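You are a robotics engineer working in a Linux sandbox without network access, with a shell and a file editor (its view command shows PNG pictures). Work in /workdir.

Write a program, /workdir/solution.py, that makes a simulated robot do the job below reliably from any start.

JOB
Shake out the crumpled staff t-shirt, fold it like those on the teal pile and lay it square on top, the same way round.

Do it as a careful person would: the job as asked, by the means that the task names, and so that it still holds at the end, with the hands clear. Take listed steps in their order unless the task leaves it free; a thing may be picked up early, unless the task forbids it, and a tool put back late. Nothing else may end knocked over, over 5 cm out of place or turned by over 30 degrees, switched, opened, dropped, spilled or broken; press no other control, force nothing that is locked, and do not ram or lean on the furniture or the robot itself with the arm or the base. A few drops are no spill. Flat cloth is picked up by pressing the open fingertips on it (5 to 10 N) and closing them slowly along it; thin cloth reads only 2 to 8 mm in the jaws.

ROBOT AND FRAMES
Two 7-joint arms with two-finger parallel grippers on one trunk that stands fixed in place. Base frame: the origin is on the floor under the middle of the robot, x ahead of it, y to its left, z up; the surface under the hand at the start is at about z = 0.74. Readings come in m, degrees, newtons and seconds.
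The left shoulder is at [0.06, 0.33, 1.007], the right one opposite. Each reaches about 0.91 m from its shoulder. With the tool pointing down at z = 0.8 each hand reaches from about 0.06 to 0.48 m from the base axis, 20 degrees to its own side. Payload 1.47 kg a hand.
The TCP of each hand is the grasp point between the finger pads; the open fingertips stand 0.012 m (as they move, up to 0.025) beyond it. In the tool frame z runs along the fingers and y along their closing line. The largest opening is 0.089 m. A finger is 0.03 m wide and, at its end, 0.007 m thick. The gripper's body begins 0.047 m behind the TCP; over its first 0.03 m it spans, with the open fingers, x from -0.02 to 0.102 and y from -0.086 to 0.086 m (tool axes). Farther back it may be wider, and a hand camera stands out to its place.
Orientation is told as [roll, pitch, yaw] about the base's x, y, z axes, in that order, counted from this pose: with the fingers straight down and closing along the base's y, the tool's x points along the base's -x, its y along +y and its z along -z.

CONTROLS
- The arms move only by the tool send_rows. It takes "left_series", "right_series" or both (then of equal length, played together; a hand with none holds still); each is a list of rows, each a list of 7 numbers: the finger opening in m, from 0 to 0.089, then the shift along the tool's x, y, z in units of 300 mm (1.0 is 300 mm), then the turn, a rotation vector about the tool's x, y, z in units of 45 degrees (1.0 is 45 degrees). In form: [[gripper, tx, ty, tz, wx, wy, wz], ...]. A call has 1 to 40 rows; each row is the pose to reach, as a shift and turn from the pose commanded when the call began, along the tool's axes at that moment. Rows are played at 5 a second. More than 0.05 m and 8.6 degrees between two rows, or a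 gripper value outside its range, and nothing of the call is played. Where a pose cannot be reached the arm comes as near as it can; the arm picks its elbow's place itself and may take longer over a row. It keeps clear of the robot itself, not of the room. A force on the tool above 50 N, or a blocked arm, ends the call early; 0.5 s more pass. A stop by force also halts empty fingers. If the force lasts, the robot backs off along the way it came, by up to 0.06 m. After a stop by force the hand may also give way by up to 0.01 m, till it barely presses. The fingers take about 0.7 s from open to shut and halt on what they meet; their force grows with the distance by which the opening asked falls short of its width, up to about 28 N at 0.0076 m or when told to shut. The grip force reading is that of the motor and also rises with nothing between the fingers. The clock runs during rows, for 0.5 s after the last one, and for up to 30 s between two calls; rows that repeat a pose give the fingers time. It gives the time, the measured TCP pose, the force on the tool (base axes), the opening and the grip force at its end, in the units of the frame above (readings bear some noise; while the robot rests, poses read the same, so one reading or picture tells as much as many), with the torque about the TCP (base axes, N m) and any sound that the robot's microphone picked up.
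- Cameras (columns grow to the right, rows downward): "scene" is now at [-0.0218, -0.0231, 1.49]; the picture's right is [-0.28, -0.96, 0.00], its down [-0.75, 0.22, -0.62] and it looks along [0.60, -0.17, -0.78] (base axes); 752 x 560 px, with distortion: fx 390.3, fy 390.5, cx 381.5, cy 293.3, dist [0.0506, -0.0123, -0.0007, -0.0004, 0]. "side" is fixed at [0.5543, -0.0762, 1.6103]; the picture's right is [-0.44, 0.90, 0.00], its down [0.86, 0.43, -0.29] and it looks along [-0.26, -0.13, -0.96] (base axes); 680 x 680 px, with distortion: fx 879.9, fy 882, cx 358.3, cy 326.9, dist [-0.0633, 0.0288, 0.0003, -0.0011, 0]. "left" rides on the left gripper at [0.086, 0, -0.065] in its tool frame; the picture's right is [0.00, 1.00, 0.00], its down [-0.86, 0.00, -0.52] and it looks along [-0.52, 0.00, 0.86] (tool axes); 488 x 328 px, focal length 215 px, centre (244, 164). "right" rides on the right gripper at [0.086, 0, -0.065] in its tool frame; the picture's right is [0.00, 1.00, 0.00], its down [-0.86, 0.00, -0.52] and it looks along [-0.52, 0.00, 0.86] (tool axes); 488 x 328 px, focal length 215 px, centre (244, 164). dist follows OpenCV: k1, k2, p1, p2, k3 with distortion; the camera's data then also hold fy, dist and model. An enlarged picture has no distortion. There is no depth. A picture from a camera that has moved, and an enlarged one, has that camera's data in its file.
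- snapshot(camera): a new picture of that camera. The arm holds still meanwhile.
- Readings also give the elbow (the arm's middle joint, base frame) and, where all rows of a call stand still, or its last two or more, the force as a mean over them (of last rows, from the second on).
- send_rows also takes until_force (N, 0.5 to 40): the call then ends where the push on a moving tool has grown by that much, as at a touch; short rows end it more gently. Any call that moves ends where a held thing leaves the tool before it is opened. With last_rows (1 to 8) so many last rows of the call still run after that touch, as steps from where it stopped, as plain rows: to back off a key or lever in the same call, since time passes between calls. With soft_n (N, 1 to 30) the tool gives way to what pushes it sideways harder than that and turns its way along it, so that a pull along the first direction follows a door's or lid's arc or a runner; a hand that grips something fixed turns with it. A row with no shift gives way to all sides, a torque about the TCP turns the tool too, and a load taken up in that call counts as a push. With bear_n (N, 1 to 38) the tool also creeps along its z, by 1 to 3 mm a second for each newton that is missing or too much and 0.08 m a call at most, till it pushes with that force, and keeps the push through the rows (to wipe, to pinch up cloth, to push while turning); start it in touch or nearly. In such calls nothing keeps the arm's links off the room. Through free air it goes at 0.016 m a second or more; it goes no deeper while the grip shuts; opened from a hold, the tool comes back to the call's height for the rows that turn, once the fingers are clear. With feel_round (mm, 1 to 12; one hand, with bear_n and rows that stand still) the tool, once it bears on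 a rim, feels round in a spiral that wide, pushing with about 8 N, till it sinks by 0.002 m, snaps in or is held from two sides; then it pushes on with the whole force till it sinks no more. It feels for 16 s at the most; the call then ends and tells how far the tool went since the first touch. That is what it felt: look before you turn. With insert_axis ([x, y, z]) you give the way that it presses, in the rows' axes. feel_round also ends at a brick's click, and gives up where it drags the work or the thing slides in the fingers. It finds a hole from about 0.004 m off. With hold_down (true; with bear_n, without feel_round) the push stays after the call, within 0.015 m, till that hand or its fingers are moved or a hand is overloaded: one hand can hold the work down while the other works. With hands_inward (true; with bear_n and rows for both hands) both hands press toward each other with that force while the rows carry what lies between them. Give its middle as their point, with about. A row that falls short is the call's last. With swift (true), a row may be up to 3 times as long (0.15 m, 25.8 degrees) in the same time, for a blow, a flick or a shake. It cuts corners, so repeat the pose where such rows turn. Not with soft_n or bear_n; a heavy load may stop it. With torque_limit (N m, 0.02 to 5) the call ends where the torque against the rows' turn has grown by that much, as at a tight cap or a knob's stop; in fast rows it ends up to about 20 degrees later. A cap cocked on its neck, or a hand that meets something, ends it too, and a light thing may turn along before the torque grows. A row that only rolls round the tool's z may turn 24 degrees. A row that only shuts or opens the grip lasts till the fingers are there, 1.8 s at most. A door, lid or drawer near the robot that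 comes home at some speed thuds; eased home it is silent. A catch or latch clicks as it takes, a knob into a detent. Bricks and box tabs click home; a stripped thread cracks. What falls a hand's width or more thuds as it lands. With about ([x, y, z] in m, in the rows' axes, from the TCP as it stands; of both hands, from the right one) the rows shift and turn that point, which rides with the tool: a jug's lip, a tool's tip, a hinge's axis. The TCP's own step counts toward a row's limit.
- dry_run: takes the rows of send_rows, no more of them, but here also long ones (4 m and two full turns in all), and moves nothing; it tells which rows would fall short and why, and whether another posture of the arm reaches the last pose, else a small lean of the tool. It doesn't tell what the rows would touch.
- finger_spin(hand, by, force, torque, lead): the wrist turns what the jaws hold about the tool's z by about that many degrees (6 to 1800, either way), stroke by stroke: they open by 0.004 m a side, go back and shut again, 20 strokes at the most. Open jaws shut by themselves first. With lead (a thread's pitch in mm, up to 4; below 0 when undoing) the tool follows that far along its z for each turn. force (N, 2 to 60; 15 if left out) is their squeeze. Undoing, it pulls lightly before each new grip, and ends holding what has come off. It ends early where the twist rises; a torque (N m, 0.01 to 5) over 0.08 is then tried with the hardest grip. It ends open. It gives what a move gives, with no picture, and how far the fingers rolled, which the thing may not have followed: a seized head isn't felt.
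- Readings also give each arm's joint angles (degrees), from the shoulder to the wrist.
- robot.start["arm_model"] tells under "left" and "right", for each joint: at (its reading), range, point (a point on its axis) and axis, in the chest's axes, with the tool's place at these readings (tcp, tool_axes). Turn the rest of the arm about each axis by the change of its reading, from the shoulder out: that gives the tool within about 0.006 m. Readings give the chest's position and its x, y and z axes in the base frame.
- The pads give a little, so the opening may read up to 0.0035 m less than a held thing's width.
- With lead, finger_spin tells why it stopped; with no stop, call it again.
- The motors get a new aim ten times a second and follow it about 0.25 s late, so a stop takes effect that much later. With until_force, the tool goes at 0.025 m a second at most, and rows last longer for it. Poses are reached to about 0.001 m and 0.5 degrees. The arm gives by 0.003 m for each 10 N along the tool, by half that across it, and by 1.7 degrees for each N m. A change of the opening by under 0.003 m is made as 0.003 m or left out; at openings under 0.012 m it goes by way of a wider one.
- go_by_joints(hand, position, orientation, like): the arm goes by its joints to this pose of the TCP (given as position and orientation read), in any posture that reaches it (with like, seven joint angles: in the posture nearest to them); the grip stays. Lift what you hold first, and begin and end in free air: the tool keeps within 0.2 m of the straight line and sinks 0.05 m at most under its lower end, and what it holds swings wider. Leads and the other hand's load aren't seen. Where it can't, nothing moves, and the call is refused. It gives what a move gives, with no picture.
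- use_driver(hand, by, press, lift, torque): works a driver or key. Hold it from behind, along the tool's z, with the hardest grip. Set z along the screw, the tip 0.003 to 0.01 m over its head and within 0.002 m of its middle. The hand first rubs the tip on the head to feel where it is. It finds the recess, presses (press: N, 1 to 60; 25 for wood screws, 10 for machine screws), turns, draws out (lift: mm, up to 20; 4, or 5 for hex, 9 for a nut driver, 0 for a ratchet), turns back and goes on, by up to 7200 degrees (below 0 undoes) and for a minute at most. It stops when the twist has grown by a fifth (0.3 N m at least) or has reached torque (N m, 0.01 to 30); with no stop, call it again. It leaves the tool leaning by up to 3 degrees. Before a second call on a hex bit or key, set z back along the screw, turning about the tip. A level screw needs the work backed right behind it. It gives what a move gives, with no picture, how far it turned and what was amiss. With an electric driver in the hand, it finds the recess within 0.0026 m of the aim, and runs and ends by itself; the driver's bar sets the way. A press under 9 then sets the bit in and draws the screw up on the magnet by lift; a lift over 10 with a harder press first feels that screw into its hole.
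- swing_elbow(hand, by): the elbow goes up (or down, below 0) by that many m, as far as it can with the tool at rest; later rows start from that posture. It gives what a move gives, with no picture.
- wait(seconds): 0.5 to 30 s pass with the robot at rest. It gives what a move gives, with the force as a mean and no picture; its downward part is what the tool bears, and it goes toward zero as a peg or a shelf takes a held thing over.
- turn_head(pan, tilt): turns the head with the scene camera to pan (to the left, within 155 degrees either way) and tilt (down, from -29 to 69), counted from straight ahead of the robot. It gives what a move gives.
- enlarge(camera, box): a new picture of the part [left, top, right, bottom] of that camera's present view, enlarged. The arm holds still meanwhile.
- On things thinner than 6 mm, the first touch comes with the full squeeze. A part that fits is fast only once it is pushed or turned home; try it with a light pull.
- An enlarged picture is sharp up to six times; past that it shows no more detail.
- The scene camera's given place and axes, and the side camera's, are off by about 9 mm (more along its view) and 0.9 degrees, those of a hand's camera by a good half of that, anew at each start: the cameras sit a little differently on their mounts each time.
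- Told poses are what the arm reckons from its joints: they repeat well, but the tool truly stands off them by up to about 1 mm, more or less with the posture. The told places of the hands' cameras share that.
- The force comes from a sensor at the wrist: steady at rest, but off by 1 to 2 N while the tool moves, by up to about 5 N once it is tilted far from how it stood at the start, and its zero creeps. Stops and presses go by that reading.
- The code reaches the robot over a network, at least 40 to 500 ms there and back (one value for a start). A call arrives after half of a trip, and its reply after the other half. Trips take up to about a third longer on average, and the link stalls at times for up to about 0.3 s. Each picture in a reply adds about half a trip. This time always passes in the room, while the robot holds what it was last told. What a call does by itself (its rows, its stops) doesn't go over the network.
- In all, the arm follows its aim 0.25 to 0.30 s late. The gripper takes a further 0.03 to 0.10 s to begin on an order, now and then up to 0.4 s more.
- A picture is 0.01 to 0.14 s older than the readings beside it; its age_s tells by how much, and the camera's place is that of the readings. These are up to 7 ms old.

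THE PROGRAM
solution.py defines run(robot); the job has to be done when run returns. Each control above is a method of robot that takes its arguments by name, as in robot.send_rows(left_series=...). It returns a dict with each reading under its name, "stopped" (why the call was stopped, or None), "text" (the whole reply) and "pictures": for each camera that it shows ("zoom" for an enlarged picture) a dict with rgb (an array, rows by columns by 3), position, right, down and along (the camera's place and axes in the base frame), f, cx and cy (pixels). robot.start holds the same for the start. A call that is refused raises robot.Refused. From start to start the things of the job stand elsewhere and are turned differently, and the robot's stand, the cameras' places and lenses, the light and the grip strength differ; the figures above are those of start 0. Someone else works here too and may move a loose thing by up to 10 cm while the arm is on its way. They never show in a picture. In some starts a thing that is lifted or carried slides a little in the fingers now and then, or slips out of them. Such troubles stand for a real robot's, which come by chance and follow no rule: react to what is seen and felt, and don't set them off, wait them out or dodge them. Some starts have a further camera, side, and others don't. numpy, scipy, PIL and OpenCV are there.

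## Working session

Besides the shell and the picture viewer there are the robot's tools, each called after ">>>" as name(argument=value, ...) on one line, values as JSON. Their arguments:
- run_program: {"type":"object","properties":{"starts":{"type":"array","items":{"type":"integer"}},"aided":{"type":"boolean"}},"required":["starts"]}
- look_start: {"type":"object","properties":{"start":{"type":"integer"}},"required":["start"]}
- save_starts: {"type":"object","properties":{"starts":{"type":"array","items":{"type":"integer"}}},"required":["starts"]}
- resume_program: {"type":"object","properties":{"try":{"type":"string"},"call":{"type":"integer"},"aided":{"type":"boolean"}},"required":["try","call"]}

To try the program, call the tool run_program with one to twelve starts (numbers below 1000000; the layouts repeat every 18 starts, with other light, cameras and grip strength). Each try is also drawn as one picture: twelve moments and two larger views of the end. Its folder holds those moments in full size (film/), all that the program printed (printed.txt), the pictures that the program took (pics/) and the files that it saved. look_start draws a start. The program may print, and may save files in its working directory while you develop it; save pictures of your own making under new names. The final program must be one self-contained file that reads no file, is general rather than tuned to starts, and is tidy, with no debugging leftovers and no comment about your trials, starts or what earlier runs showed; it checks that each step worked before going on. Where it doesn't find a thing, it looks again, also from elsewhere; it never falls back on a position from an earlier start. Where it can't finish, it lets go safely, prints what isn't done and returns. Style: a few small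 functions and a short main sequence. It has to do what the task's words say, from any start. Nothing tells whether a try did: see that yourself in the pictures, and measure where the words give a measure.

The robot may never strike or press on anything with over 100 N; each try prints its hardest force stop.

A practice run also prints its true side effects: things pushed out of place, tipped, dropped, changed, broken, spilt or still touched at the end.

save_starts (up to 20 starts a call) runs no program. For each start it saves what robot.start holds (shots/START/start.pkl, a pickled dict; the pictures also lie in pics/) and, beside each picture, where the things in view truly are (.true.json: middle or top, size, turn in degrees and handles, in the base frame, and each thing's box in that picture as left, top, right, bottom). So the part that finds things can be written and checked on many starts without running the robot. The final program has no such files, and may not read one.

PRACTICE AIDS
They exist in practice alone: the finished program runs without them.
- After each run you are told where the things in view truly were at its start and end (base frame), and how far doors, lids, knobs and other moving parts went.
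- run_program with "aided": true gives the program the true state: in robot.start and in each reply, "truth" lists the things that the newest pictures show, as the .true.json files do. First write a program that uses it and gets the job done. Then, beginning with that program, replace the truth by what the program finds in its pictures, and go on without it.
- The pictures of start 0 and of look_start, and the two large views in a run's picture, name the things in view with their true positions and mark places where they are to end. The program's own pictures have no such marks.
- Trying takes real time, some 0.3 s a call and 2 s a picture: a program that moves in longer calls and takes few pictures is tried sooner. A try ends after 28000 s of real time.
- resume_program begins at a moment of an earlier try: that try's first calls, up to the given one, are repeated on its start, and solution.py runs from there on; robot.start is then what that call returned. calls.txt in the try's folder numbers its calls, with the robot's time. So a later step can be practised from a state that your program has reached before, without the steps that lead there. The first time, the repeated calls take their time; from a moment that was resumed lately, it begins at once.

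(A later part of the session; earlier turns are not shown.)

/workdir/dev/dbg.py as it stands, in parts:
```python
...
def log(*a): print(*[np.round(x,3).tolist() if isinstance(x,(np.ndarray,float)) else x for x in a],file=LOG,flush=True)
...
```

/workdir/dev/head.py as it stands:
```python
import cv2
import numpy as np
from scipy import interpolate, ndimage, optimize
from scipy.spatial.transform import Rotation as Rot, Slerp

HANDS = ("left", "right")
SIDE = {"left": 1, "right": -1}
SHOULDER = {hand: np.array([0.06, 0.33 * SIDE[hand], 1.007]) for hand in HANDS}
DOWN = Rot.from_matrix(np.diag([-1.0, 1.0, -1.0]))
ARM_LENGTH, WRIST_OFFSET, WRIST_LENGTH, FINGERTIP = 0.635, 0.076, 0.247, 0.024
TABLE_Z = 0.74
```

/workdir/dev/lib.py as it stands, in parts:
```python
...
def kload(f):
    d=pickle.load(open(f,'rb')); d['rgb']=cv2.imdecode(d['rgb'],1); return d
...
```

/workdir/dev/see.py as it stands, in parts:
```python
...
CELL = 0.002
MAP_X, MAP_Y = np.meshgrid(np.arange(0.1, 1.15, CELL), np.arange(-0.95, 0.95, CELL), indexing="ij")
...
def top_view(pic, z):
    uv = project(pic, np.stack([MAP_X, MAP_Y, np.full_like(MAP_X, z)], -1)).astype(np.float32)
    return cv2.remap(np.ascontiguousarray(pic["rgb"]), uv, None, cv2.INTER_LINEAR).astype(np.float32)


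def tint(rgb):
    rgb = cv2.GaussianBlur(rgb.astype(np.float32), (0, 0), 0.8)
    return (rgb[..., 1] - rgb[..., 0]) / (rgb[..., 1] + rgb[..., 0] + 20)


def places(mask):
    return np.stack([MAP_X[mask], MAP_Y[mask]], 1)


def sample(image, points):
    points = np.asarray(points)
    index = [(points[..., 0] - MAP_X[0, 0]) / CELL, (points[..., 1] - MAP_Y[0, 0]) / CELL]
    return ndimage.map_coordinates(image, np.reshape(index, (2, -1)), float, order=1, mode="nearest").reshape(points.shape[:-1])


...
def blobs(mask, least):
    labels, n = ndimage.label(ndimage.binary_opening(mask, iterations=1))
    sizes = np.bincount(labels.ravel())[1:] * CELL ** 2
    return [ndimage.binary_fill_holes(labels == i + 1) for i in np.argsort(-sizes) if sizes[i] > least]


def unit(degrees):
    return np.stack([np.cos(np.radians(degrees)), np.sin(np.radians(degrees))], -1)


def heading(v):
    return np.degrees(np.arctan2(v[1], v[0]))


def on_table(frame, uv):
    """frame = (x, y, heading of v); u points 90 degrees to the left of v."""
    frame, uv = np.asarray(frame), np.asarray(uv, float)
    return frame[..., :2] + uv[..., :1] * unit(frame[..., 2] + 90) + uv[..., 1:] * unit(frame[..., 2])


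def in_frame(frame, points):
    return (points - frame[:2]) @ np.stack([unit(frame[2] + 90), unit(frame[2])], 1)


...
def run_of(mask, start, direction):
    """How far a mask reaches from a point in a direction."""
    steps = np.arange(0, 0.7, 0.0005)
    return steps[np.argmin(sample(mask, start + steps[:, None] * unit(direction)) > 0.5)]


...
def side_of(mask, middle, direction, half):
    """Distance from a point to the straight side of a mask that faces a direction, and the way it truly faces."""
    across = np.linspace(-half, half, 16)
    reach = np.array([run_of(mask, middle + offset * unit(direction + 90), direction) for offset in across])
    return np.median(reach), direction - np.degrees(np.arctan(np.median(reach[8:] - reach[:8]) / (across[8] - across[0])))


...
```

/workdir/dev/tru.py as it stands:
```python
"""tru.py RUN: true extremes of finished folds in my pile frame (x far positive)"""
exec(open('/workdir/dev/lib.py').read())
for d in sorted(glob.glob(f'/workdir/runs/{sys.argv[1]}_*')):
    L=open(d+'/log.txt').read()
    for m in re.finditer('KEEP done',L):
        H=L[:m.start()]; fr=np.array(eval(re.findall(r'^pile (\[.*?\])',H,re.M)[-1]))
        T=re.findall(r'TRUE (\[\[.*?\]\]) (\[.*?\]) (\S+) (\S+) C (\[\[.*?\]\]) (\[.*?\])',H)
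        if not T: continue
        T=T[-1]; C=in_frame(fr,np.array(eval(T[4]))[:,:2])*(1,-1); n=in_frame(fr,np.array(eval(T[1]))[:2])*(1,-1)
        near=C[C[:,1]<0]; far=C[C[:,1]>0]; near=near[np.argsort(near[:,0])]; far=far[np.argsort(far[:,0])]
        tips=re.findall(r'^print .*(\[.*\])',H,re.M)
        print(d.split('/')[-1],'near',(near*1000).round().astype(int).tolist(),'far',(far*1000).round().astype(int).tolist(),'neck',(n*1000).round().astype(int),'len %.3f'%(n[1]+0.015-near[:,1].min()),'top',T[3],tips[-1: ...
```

```bash
cd /workdir && awk '/KEEP lay/{c++} c==1' runs/016_start114/log.txt | grep -v "OTHER\|TRUE" | cut -c1-215 | head -42; grep "^scene" runs/016_start114/log.txt; python3 dev/hf.py 016 "[112,119,114,124,116,113,109,111,121]"
```

```text
KEEP lay
hem [1.085, 0.352, 179.038] 0.005 0.396
34 snapshot 79.9 r2 | l [0.22, 0.602, 1.08] F[-0.4, -0.1, -0.2] o0.0513 | r [0.22, -0.6, 1.08] F[0.4, -0.1, 0.3] o0.0508  J [-42, -31, -11, -59, -31, 0]
hem [1.085, 0.353, 179.157] 0.005 0.396
sides [np.float64(0.2405), np.float64(0.23800000000000002)]
35 send_rows 86.9 r7 | l [0.736, 0.58, 0.873] F[-0.4, -0.2, -0.6] o0.0391 | r [0.73, 0.14, 0.874] F[0.5, -0.3, 0.3] o0.0389  J [-21, 51, 1, -121, -68, 123]
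untwist refused right it found no way there; nothing moved [-121.1, -68.5, 123.4, 51.4, 62.8, 52.5, 103.9]
36 send_rows 90.0 r4 | l [0.736, 0.58, 0.873] F[-0.3, -0.6, -0.2] o0.0391 | r [0.34, -0.134, 1.051] F[0.2, -0.1, 0.3] o0.0389  J [-21, 51, 1, -31, -44, 44]
37 go_by_joints 92.8 r3 | l [0.736, 0.581, 0.873] F[-0.5, 0.1, -0.3] o0.0391 | r [0.729, 0.141, 0.873] F[0.3, -0.1, 0.0] o0.0389  J [-21, 51, 1, 34, 56, 0]
38 send_rows 95.0 r13 | l [0.736, 0.578, 0.751] F[-0.6, -0.1, -0.1] o0.0391 | r [0.73, 0.14, 0.754] F[0.1, 0.0, 3.3] o0.0389  J [-20, 65, 0, 35, 70, 0]
39 send_rows 105.8 r113 | l [0.737, 0.578, 0.743] F[-1.6, -0.2, 6.9] o0.0041 | r [0.738, 0.144, 0.747] F[1.5, -1.1, 7.9] o0.0  J [-20, 66, 0, 35, 75, 0]
missed the right hand holds no cloth
40 send_rows 108.6 r26 | l [0.737, 0.578, 0.745] F[-0.4, 0.2, -0.7] o0.0603 | r [0.738, 0.145, 0.75] F[-0.1, 0.1, 3.2] o0.0609  J [-20, 66, 0, 34, 74, 0]
41 send_rows 115.4 r17 | l [0.22, 0.601, 1.074] F[-0.3, 0.0, -0.8] o0.0513 | r [0.22, -0.598, 1.079] F[0.1, -0.5, 0.0] o0.0508  J [-39, -32, -14, 5, -47, -38]
42 go_by_joints 118.2 r3 | l [0.22, 0.601, 1.074] F[-0.5, -0.3, -0.5] o0.0513 | r [0.221, -0.598, 1.079] F[0.2, -0.3, 0.0] o0.0508  J [-39, -32, -14, -57, -31, 0]
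43 snapshot 118.2 r2 | l [0.22, 0.601, 1.074] F[-0.5, -0.3, -0.5] o0.0513 | r [0.221, -0.598, 1.079] F[0.2, -0.3, 0.0] o0.0508  J [-39, -32, -14, -57, -31, 0]
hem [1.107, 0.364, 180.366] 0.005 0.368
sides [np.float64(0.23750000000000002), np.float64(0.241)]
44 send_rows 124.7 r7 | l [0.753, 0.571, 0.873] F[-0.2, 0.0, -0.4] o0.0391 | r [0.756, 0.149, 0.875] F[0.5, -0.5, 0.2] o0.0389  J [-18, 51, 0, -124, -68, 130]
untwist refused right it found no way there; nothing moved [-124.1, -68.5, 130.9, 50.6, 60.7, 41.9, 100.8]
45 send_rows 128.0 r5 | l [0.752, 0.571, 0.872] F[-0.6, 0.0, -0.4] o0.0391 | r [0.339, -0.136, 1.049] F[0.1, -0.8, -0.1] o0.0389  J [-18, 51, 0, -26, -42, 41]
46 go_by_joints 130.9 r3 | l [0.752, 0.571, 0.872] F[-0.4, -0.1, 0.1] o0.0391 | r [0.756, 0.149, 0.875] F[0.4, -1.0, 0.0] o0.0389  J [-18, 51, 0, 34, 58, 0]
47 send_rows 132.9 r11 | l [0.753, 0.571, 0.754] F[-0.1, -0.3, -0.4] o0.0391 | r [0.755, 0.149, 0.755] F[-0.4, -0.4, 3.3] o0.0391  J [-18, 65, 0, 34, 73, 0]
48 send_rows 144.9 r167 | l [0.756, 0.572, 0.744] F[-2.8, -0.6, 6.9] o0.0043 | r [0.767, 0.155, 0.75] F[2.8, -0.8, 9.7] o0.002  J [-18, 67, -1, 34, 80, -1]
49 send_rows 148.0 r36 | l [0.622, 0.473, 1.183] F[-0.3, -0.4, -1.9] o0.0041 | r [0.625, 0.052, 1.178] F[0.9, 0.1, -1.6] o0.002  J [-12, 8, -2, 36, 16, -3]
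50 send_rows 150.6 r28 | l [0.62, 0.466, 1.19] F[-0.2, -0.7, -1.0] o0.0041 | r [0.619, 0.053, 1.193] F[0.1, -0.1, -0.7] o0.002  J [-11, 7, -2, 37, 14, -3]
51 send_rows 153.8 r33 | l [0.771, 0.471, 1.13] F[-0.4, -0.7, -1.5] o0.0041 | r [0.771, 0.049, 1.129] F[0.1, -0.3, -0.6] o0.002  J [-10, 22, -1, 30, 30, -3]
52 send_rows 157.3 r47 | l [0.272, 0.472, 0.754] F[0.1, 0.1, -0.3] o0.0043 | r [0.271, 0.05, 0.757] F[0.8, -0.5, 1.1] o0.002  J [-26, -17, -9, 56, 12, 4]
53 send_rows 158.4 r15 | l [0.273, 0.472, 0.754] F[-0.3, 0.0, -0.7] o0.0403 | r [0.271, 0.05, 0.757] F[0.3, -0.3, 0.0] o0.04  J [-26, -17, -9, 55, 12, 4]
54 send_rows 163.1 r19 | l [0.221, 0.6, 1.08] F[-0.3, 0.0, -0.8] o0.0493 | r [0.221, -0.6, 1.08] F[0.0, -0.1, -0.2] o0.0487  J [-17, -37, -28, 39, -72, -41]
55 go_by_joints 164.7 r2 | l [0.221, 0.6, 1.08] F[0.1, 0.1, -0.5] o0.0493 | r [0.222, -0.6, 1.079] F[0.1, -0.5, -0.3] o0.0487  J [-59, -31, 0, 39, -71, -41]
56 go_by_joints 167.5 r3 | l [0.221, 0.6, 1.08] F[-0.3, 0.1, -0.1] o0.0493 | r [0.221, -0.601, 1.079] F[-0.2, -0.6, -0.1] o0.0487  J [-59, -31, 0, -59, -30, 0]
57 snapshot 167.5 r1 | l [0.221, 0.6, 1.08] F[-0.3, 0.1, -0.1] o0.0493 | r [0.221, -0.601, 1.079] F[-0.2, -0.6, -0.1] o0.0487  J [-59, -31, 0, -59, -30, 0]
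KEEP half
print 241 0.14 [0.34, 0.338]
58 send_rows 169.9 r3 | l [0.221, 0.6, 1.08] F[-0.7, 0.0, -0.9] o0.0493 | r [0.389, -0.403, 0.892] F[0.2, -0.4, -0.3] o0.0887  J [-59, -31, 0, -60, -31, 45]
59 go_by_joints 172.3 r3 | l [0.221, 0.6, 1.08] F[-0.1, -0.9, -0.3] o0.0493 | r [0.389, -0.403, 0.892] F[0.2, -0.5, -0.5] o0.0887  J [-59, -31, 0, 17, -25, -28]
60 send_rows 173.7 r1 | l [0.221, 0.6, 1.08] F[-0.2, -0.3, -0.9] o0.0493 | r [0.388, -0.402, 0.733] F[-0.2, -0.3, -0.2] o0.0887  J [-59, -31, 0, 22, 3, -33]
61 send_rows 175.2 r6 | l [0.221, 0.6, 1.08] F[-0.2, 0.2, -0.9] o0.0493 | r [0.398, -0.336, 0.733] F[0.2, -2.9, 1.9] o0.0887  J [-59, -31, 0, 28, 3, -28]
62 send_rows 176.8 r4 | l [0.221, 0.6, 1.08] F[-0.1, -0.3, -0.4] o0.0493 | r [0.396, -0.357, 0.893] F[0.0, -0.4, -0.2] o0.0887  J [-59, -31, 0, 24, -25, -27]
63 send_rows 179.6 r4 | l [0.222, 0.6, 1.08] F[-0.1, -0.4, -0.3] o0.0493 | r [0.22, -0.6, 1.08] F[0.3, -0.5, -0.5] o0.0499  J [-59, -31, 0, 23, -59, -42]
64 go_by_joints 182.0 r3 | l [0.221, 0.6, 1.08] F[-0.3, 0.2, -0.5] o0.0493 | r [0.22, -0.6, 1.08] F[0.5, -0.4, -0.2] o0.0499  J [-59, -31, 0, -59, -31, 0]
scene [0.405, -0.216, 180.895] [0.263, 0.325] 0.195 0.881 0.817
112 hem L,R [0.314 0.318] neck 0.323 B 0.33 u [-0.237  0.238 -0.   ]
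119 hem L,R [0.327 0.31 ] neck 0.334 B 0.329 u [-0.24   0.207  0.004]
114 hem L,R [0.329 0.337] neck 0.322 B 0.337 u [-0.257  0.233  0.011]
124 hem L,R [0.317 0.316] neck 0.339 B 0.331 u [-0.256  0.174  0.009]
116 hem L,R [0.309 0.294] neck 0.343 B 0.34 u [-0.247  0.2    0.004]
113 hem L,R [0.319 0.305] neck 0.341 B 0.335 u [-0.221  0.244  0.011]
109 hem L,R [0.325 0.314] neck 0.336 B 0.334 u [-0.235  0.186  0.007]
111 hem L,R [0.329 0.317] neck 0.336 B 0.335 u [-0.235  0.25   0.006]
121 hem L,R [0.332 0.334] neck 0.332 B 0.338 u [-0.245  0.238  0.007]
```

View /workdir/dev/m.png

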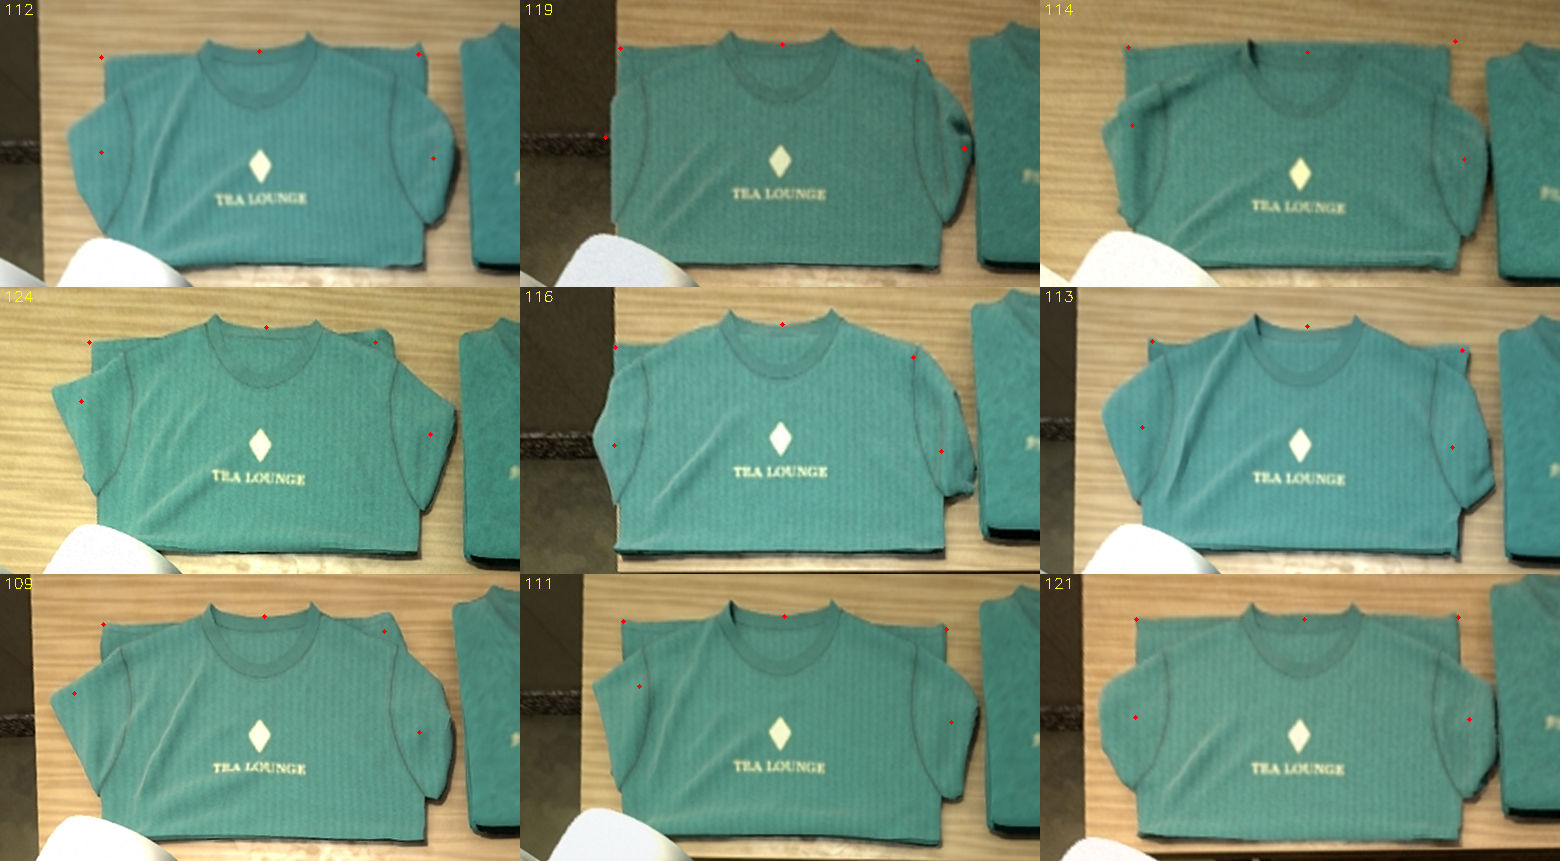

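```bash
cd /workdir
cat > /tmp/w/chk.py <<'E'
exec(open('/workdir/dev/lib.py').read())
def print_frame(pic, z, mask):
    view = tint(top_view(pic, z))
    inner = ndimage.binary_erosion(mask, iterations=10)
    light = np.log(top_view(pic, z).sum(2) + 30)
    printed = inner & (view < 0.6 * np.median(view[inner])) & (light > np.median(light[inner]) + 0.1)
    marks = blobs(ndimage.binary_erosion(printed), 0.0002)
    if not marks: return None
    solid = ndimage.distance_transform_edt(printed)
    mark = max(marks,key=lambda m: solid[m].max())
    centre = places(mark).mean(0)
    text = places(printed)
    d = np.linalg.norm(text - centre, axis=1)
    text = text[(d > 0.038) & (d < 0.11)]
    if len(text)<20: return np.r_[centre,np.nan],len(text)
    along = np.linalg.svd(text - text.mean(0))[2][0]
    return np.r_[centre, (heading(along)) % 180 + 90],len(text)
if __name__=='__main__':
  for d in sorted(glob.glob('/workdir/runs/01[2-9]_*')):
    L=open(d+'/log.txt').read()
    for f in sorted(glob.glob(d+'/k???_dz.pkl')):
        pic=kload(f); fr=np.array(eval(re.findall(r'^pile (\[.*?\])',L,re.M)[0]))
        mask=blobs(tint(top_view(pic,0.795))>0.06,0.01)[0]
        r=print_frame(pic,0.8,mask)
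        q=in_frame(fr,places(mask))
        ext=[q[:,0].min(),q[:,0].max(),-q[:,1].max(),-q[:,1].min()]
        print(d[-12:].strip('s/'),'none' if r is None else ('uv',(in_frame(fr,r[0][:2])*(1000,-1000)).round(),'ang %.1f'%(r[0][2]-fr[2]),r[1]),np.round(np.array(ext)*1000))
E
python3 /tmp/w/chk.py | sed "s/array//; s/'//g"
```

```text
012_start3 (uv, ([19., 34.]), ang -74.4, 511) [-147.  140. -192.  199.]
012_start38 (uv, ([-5.,  7.]), ang -18.2, 360) [-180.  133. -210.  182.]
012_start40 (uv, ([-8., 22.]), ang 9.7, 543) [-147.  126. -216.  201.]
012_start42 (uv, ([12., 12.]), ang -11.3, 467) [-142.  132. -191.  168.]
012_start44 (uv, ([16., 36.]), ang -63.1, 516) [-156.  133. -196.  182.]
012_start47 (uv, ([12., 18.]), ang -47.0, 468) [-145.  129. -191.  199.]
012_start48 (uv, ([-11., -10.]), ang 4.6, 465) [-149.  140. -197.  175.]
012_start5 (uv, ([-0., 20.]), ang 2.4, 582) [-157.  151. -211.  188.]
012_start52 (uv, ([-7., 16.]), ang -73.4, 545) [-144.  166. -208.  198.]
013_start55 (uv, ([-10.,   0.]), ang -2.7, 441) [-146.  145. -191.  175.]
013_start56 (uv, ([-4.,  3.]), ang 80.1, 605) [-146.  150. -192.  166.]
013_start57 (uv, ([-11.,  -1.]), ang -4.2, 425) [-153.  151. -191.  169.]
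013_start58 (uv, ([-12.,  -1.]), ang 8.1, 512) [-153.  146. -190.  183.]
013_start59 (uv, ([-6., -4.]), ang 1.4, 471) [-152.  155. -191.  172.]
013_start62 (uv, ([ -8., -11.]), ang -75.8, 621) [-147.  138. -203.  160.]
013_start63 (uv, ([-7., -3.]), ang 0.9, 485) [-148.  161. -195.  189.]
013_start65 (uv, ([ 1., 13.]), ang -1.3, 464) [-147.  148. -191.  174.]
013_start66 (uv, ([-12.,   9.]), ang 70.7, 654) [-156.  162. -198.  162.]
013_start67 (uv, ([-8., -0.]), ang -64.5, 596) [-154.  162. -197.  173.]
013_start70 (uv, ([-15., -19.]), ang -0.2, 484) [-144.  134. -194.  165.]
014_start73 (uv, ([-2., 12.]), ang 0.8, 489) [-147.  133. -190.  183.]
014_start74 (uv, ([ -3., -10.]), ang -64.8, 538) [-153.  134. -193.  171.]
014_start75 (uv, ([ 5., -1.]), ang -15.5, 464) [-163.  138. -192.  165.]
014_start76 (uv, ([ 7., 12.]), ang -8.4, 480) [-145.  137. -190.  201.]
014_start77 (uv, ([23., 33.]), ang -19.0, 561) [-148.  150. -191.  209.]
014_start80 none [-150.  146. -221.  163.]
014_start81 (uv, ([ 1., -5.]), ang -78.3, 555) [-165.  135. -193.  170.]
014_start83 (uv, ([-8.,  1.]), ang -7.1, 480) [-150.  136. -193.  171.]
014_start84 (uv, ([ 3., 15.]), ang -5.8, 470) [-149.  146. -198.  185.]
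014_start88 (uv, ([14.,  6.]), ang -2.4, 514) [-146.  132. -190.  208.]
015_start101 (uv, ([ 7., 19.]), ang 3.3, 459) [-145.  152. -191.  191.]
015_start102 (uv, ([-11.,  -6.]), ang 25.0, 723) [-149.  134. -250.  175.]
015_start103 (uv, ([  6., -11.]), ang 86.4, 664) [-145.  146. -218.  161.]
015_start91 (uv, ([-3., -6.]), ang -89.0, 615) [-145.  140. -204.  167.]
015_start92 (uv, ([1., 2.]), ang 7.8, 617) [-145.  142. -193.  164.]
015_start93 (uv, ([-5., -5.]), ang 40.7, 526) [-146.  148. -213.  165.]
015_start94 (uv, ([ 4., 17.]), ang 2.0, 470) [-146.  139. -191.  208.]
015_start95 (uv, ([-4.,  9.]), ang 5.5, 431) [-148.  139. -195.  188.]
015_start96 (uv, ([ 2., -9.]), ang -11.2, 789) [-145.  141. -220.  181.]
015_start99 (uv, ([-10., -18.]), ang -2.7, 484) [-147.  139. -255.  163.]
016_start109 (uv, ([1., 3.]), ang -2.2, 443) [-151.  141. -190.  180.]
016_start111 (uv, ([ -8., -14.]), ang 78.5, 600) [-148.  146. -198.  165.]
016_start112 (uv, ([-4.,  1.]), ang -0.1, 488) [-154.  150. -193.  186.]
016_start113 (uv, ([-2.,  7.]), ang 1.6, 420) [-150.  141. -191.  174.]
016_start114 (uv, ([ -5., -36.]), ang 2.3, 421) [-158.  136. -186.  163.]
016_start116 (uv, ([ 2., 15.]), ang -80.1, 635) [-149.  140. -198.  179.]
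016_start119 (uv, ([ 2., 12.]), ang -13.8, 470) [-148.  141. -189.  174.]
016_start121 (uv, ([-1.,  1.]), ang 77.6, 659) [-146.  143. -194.  162.]
016_start124 (uv, ([-3.,  2.]), ang -5.3, 400) [-147.  147. -190.  184.]
```

```bash
cd /workdir && cat > /tmp/w/chk.py <<'E'
exec(open('/workdir/dev/lib.py').read())
def print_frame(pic, z, mask):
    """Frame of the shirt's print, with the origin in its diamond and v toward the lettering; None if it doesn't show."""
    view, inner = top_view(pic, z), ndimage.binary_erosion(mask, iterations=12)
    red = view[..., 0] / np.median(view[..., 0][mask])
    printed = inner & (tint(view) < 0.5 * np.median(tint(view)[mask])) & (red > 1.5)
    solid = ndimage.distance_transform_edt(printed) * CELL
    if solid.max() < 0.008:
        return None
    centre = places(solid > 0.6 * solid.max()).mean(0)
    letters = [(u, v) for u in np.arange(-0.066, 0.067, 0.002) for v in np.arange(-0.004, 0.005, 0.002)]
    frames = np.array([(*(centre + gap * unit(turn)), turn) for gap in np.arange(0.044, 0.066, 0.002) for turn in np.arange(150, 210, 0.5)])
    score=sample(np.minimum(red, 2), on_table(frames[:, None], letters)).mean(1)
    return np.r_[centre, frames[np.argmax(score), 2]],solid.max(),score.max(),np.linalg.norm(frames[np.argmax(score),:2]-centre)
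if __name__=='__main__':
  for d in sorted(glob.glob('/workdir/runs/01[2-9]_*')):
    L=open(d+'/log.txt').read()
    for f in sorted(glob.glob(d+'/k???_dz.pkl')):
        pic=kload(f); fr=np.array(eval(re.findall(r'^pile (\[.*?\])',L,re.M)[0]))
        mask=blobs(tint(top_view(pic,0.795))>0.06,0.01)[0]
        r=print_frame(pic,0.8,mask)
        q=in_frame(fr,places(mask))
        ext=[q[:,0].min(),q[:,0].max(),-q[:,1].max(),-q[:,1].min()]
        print(d[-12:].strip('s/'),'none' if r is None else (*(in_frame(fr,r[0][:2])*(1000,-1000)).round().astype(int).tolist(),'ang %.1f sol %.3f sc %.2f gap %.3f'%(r[0][2]-fr[2],*r[1:])),np.round(np.array(ext)*1000).astype(int))
E
python3 /tmp/w/chk.py | sed "s/array//; s/'//g"
```

```text
012_start3 (19, 35, ang -11.8 sol 0.016 sc 1.65 gap 0.052) [-147  140 -192  199]
012_start38 (-5, 7, ang 11.2 sol 0.015 sc 1.37 gap 0.062) [-180  133 -210  182]
012_start40 (-8, 23, ang 2.8 sol 0.015 sc 1.63 gap 0.048) [-147  126 -216  201]
012_start42 (12, 12, ang -10.9 sol 0.016 sc 1.73 gap 0.052) [-142  132 -191  168]
012_start44 (9, 21, ang -29.3 sol 0.008 sc 1.29 gap 0.044) [-156  133 -196  182]
012_start47 (12, 19, ang -11.9 sol 0.013 sc 1.60 gap 0.052) [-145  129 -191  199]
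012_start48 (-11, -10, ang 4.6 sol 0.016 sc 1.66 gap 0.050) [-149  140 -197  175]
012_start5 (0, 20, ang -4.9 sol 0.013 sc 1.65 gap 0.054) [-157  151 -211  188]
012_start52 (-10, -1, ang -20.3 sol 0.009 sc 1.22 gap 0.044) [-144  166 -208  198]
013_start55 (-10, 1, ang -1.3 sol 0.015 sc 1.71 gap 0.044) [-146  145 -191  175]
013_start56 (-4, 3, ang -1.3 sol 0.015 sc 1.71 gap 0.050) [-146  150 -192  166]
013_start57 (-11, -1, ang -2.3 sol 0.016 sc 1.65 gap 0.050) [-153  151 -191  169]
013_start58 (-12, -1, ang 5.7 sol 0.015 sc 1.72 gap 0.050) [-153  146 -190  183]
013_start59 (-6, -4, ang 2.2 sol 0.015 sc 1.73 gap 0.050) [-152  155 -191  172]
013_start62 (-8, -10, ang 2.2 sol 0.016 sc 1.69 gap 0.052) [-147  138 -203  160]
013_start63 (-7, -3, ang 0.5 sol 0.013 sc 1.76 gap 0.050) [-148  161 -195  189]
013_start65 (1, 13, ang -0.3 sol 0.013 sc 1.68 gap 0.048) [-147  148 -191  174]
013_start66 (-12, 9, ang 2.5 sol 0.016 sc 1.65 gap 0.054) [-156  162 -198  162]
013_start67 (-8, 0, ang 1.6 sol 0.015 sc 1.60 gap 0.044) [-154  162 -197  173]
013_start70 (-15, -19, ang 0.2 sol 0.015 sc 1.76 gap 0.048) [-144  134 -194  165]
014_start73 (-2, 12, ang 0.2 sol 0.015 sc 1.73 gap 0.052) [-147  133 -190  183]
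014_start74 (-3, -10, ang -0.4 sol 0.015 sc 1.74 gap 0.050) [-153  134 -193  171]
014_start75 (5, -1, ang -5.3 sol 0.013 sc 1.66 gap 0.050) [-163  138 -192  165]
014_start76 (7, 13, ang -7.9 sol 0.015 sc 1.63 gap 0.048) [-145  137 -190  201]
014_start77 (23, 35, ang -9.8 sol 0.016 sc 1.68 gap 0.058) [-148  150 -191  209]
014_start80 none [-150  146 -221  163]
014_start81 (1, -5, ang -2.7 sol 0.014 sc 1.51 gap 0.044) [-165  135 -193  170]
014_start83 (-8, 1, ang -0.3 sol 0.014 sc 1.70 gap 0.050) [-150  136 -193  171]
014_start84 (4, 16, ang -2.4 sol 0.011 sc 1.69 gap 0.054) [-149  146 -198  185]
014_start88 (14, 7, ang -6.8 sol 0.014 sc 1.73 gap 0.044) [-146  132 -190  208]
015_start101 (7, 19, ang 2.2 sol 0.015 sc 1.67 gap 0.054) [-145  152 -191  191]
015_start102 (-11, -6, ang 8.7 sol 0.015 sc 1.71 gap 0.048) [-149  134 -250  175]
015_start103 (6, -11, ang 4.9 sol 0.016 sc 1.61 gap 0.058) [-145  146 -218  161]
015_start91 (-3, -5, ang 9.7 sol 0.015 sc 1.77 gap 0.052) [-145  140 -204  167]
015_start92 (1, 3, ang 9.2 sol 0.016 sc 1.72 gap 0.056) [-145  142 -193  164]
015_start93 (-5, -4, ang 8.6 sol 0.014 sc 1.68 gap 0.052) [-146  148 -213  165]
015_start94 (3, 17, ang 2.7 sol 0.015 sc 1.76 gap 0.046) [-146  139 -191  208]
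015_start95 (-4, 9, ang 5.7 sol 0.016 sc 1.71 gap 0.056) [-148  139 -195  188]
015_start96 (2, -9, ang 3.7 sol 0.014 sc 1.72 gap 0.048) [-145  141 -220  181]
015_start99 (-10, -18, ang -1.7 sol 0.015 sc 1.69 gap 0.044) [-147  139 -255  163]
016_start109 (1, 3, ang -2.3 sol 0.015 sc 1.73 gap 0.050) [-151  141 -190  180]
016_start111 (-8, -14, ang 1.7 sol 0.015 sc 1.71 gap 0.050) [-148  146 -198  165]
016_start112 (-4, 1, ang -0.9 sol 0.015 sc 1.76 gap 0.054) [-154  150 -193  186]
016_start113 (-3, 7, ang 1.1 sol 0.013 sc 1.68 gap 0.050) [-150  141 -191  174]
016_start114 (-5, -35, ang 2.8 sol 0.013 sc 1.72 gap 0.048) [-158  136 -186  163]
016_start116 (2, 14, ang -3.8 sol 0.016 sc 1.67 gap 0.056) [-149  140 -198  179]
016_start119 (2, 12, ang -4.2 sol 0.016 sc 1.71 gap 0.052) [-148  141 -189  174]
016_start121 (-1, 2, ang -1.3 sol 0.016 sc 1.66 gap 0.056) [-146  143 -194  162]
016_start124 (-3, 3, ang -4.9 sol 0.015 sc 1.64 gap 0.056) [-147  147 -190  184]
```

```bash
cd /workdir && cat > /tmp/w/hchk2.py <<'E'
__name__='x'
exec(open('/tmp/w/chk.py').read())
for d in sorted(glob.glob('/workdir/runs/01[4-9]_*')):
    L=open(d+'/log.txt').read()
    for f in sorted(glob.glob(d+'/k???_half.pkl')):
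        pic=kload(f); sc=eval(re.findall(r'^scene (\[.*?\])',L,re.M)[0])
        mask=blobs((tint(top_view(pic,0.746))>0.06)&(MAP_Y>sc[1]+0.15),0.005)[0]
        r=print_frame(pic,0.746,mask)
        if r is None: print(d[-12:],'none'); continue
        near,facing=side_of(mask,r[0][:2],180,0.15); fr=np.r_[r[0][:2],facing]
        tips=[run_of(mask,on_table(fr,(u,0)),facing+180) for u in (-0.076,0.076)]
        sh=[run_of(mask,on_table(fr,(u,0)),facing+180) for u in (-0.12,0.12)]
        print(d[-12:],'near %.3f'%near,np.round(tips,3),np.round(sh,3),'ang %.1f %.1f sol %.3f sc %.2f'%(r[0][2]-180,facing-180,r[1],r[2]), re.findall(r'mid.: (0.\d+)',L)[:1])
E
python3 /tmp/w/hchk2.py
```

```text
/014_start73 near 0.160 [0.184 0.186] [0.168 0.168] ang -1.0 1.8 sol 0.016 sc 1.81 ['0.35']
/014_start74 near 0.154 [0.196 0.196] [0.173 0.178] ang 1.0 0.1 sol 0.016 sc 1.79 ['0.356']
/014_start75 near 0.162 [0.18  0.188] [0.164 0.172] ang -0.5 0.7 sol 0.016 sc 1.79 ['0.356']
/014_start76 near 0.158 [0.189 0.194] [0.167 0.169] ang 0.5 0.1 sol 0.016 sc 1.79 ['0.35']
/014_start77 near 0.163 [0.182 0.194] [0.168 0.174] ang 0.5 0.0 sol 0.017 sc 1.81 ['0.362']
/014_start80 none
/014_start81 near 0.165 [0.174 0.181] [0.162 0.17 ] ang -2.5 -0.7 sol 0.016 sc 1.74 ['0.362']
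/014_start83 near 0.172 [0.186 0.192] [0.164 0.172] ang 2.0 0.7 sol 0.016 sc 1.77 ['0.356']
/014_start84 near 0.166 [0.189 0.19 ] [0.168 0.17 ] ang 0.5 -0.4 sol 0.016 sc 1.75 ['0.356']
/014_start88 near 0.166 [0.185 0.183] [0.168 0.166] ang 0.0 1.4 sol 0.016 sc 1.79 ['0.35']
015_start101 near 0.172 [0.181 0.186] [0.162 0.166] ang -0.5 0.4 sol 0.015 sc 1.75 ['0.358']
015_start102 near 0.170 [0.18 0.19] [0.159 0.17 ] ang 0.5 0.7 sol 0.017 sc 1.74 ['0.358']
015_start103 near 0.162 [0.186 0.19 ] [0.17  0.173] ang 0.0 1.1 sol 0.016 sc 1.76 ['0.358']
015_start106 near 0.171 [0.19  0.192] [0.168 0.166] ang 1.0 1.4 sol 0.016 sc 1.79 ['0.358']
/015_start91 near 0.164 [0.182 0.194] [0.166 0.176] ang 3.0 -0.4 sol 0.016 sc 1.82 ['0.358']
/015_start92 near 0.167 [0.182 0.192] [0.166 0.171] ang 1.0 -0.4 sol 0.016 sc 1.80 ['0.358']
/015_start93 near 0.170 [0.181 0.193] [0.167 0.17 ] ang 0.5 0.1 sol 0.016 sc 1.76 ['0.358']
/015_start94 near 0.170 [0.184 0.192] [0.158 0.172] ang 1.0 -0.4 sol 0.015 sc 1.79 ['0.358']
/015_start95 near 0.173 [0.179 0.194] [0.16  0.173] ang -0.5 -0.7 sol 0.016 sc 1.78 ['0.358']
/015_start96 near 0.171 [0.198 0.192] [0.173 0.166] ang -1.0 1.1 sol 0.017 sc 1.77 ['0.358']
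/015_start98 none
/015_start99 near 0.172 [0.178 0.19 ] [0.158 0.172] ang 1.0 0.0 sol 0.016 sc 1.78 ['0.358']
016_start109 near 0.155 [0.192 0.194] [0.168 0.176] ang -3.0 -2.1 sol 0.015 sc 1.78 ['0.353']
016_start111 near 0.158 [0.194 0.193] [0.169 0.173] ang 1.0 1.1 sol 0.016 sc 1.81 ['0.353']
016_start112 near 0.151 [0.186 0.194] [0.168 0.176] ang 0.5 -0.7 sol 0.016 sc 1.79 ['0.353']
016_start113 near 0.163 [0.186 0.182] [0.17 0.17] ang -1.0 0.7 sol 0.016 sc 1.80 ['0.353']
016_start114 near 0.141 [0.198 0.196] [0.197 0.196] ang -2.0 0.7 sol 0.017 sc 1.84 ['0.353']
016_start116 near 0.174 [0.188 0.19 ] [0.166 0.168] ang 0.0 0.0 sol 0.016 sc 1.75 ['0.353']
016_start119 near 0.157 [0.19  0.194] [0.172 0.17 ] ang 0.5 0.0 sol 0.016 sc 1.81 ['0.353']
016_start121 near 0.159 [0.188 0.188] [0.176 0.18 ] ang -1.5 -0.7 sol 0.017 sc 1.77 ['0.353']
016_start124 near 0.164 [0.188 0.181] [0.17  0.166] ang -0.5 1.4 sol 0.016 sc 1.76 ['0.353']
```

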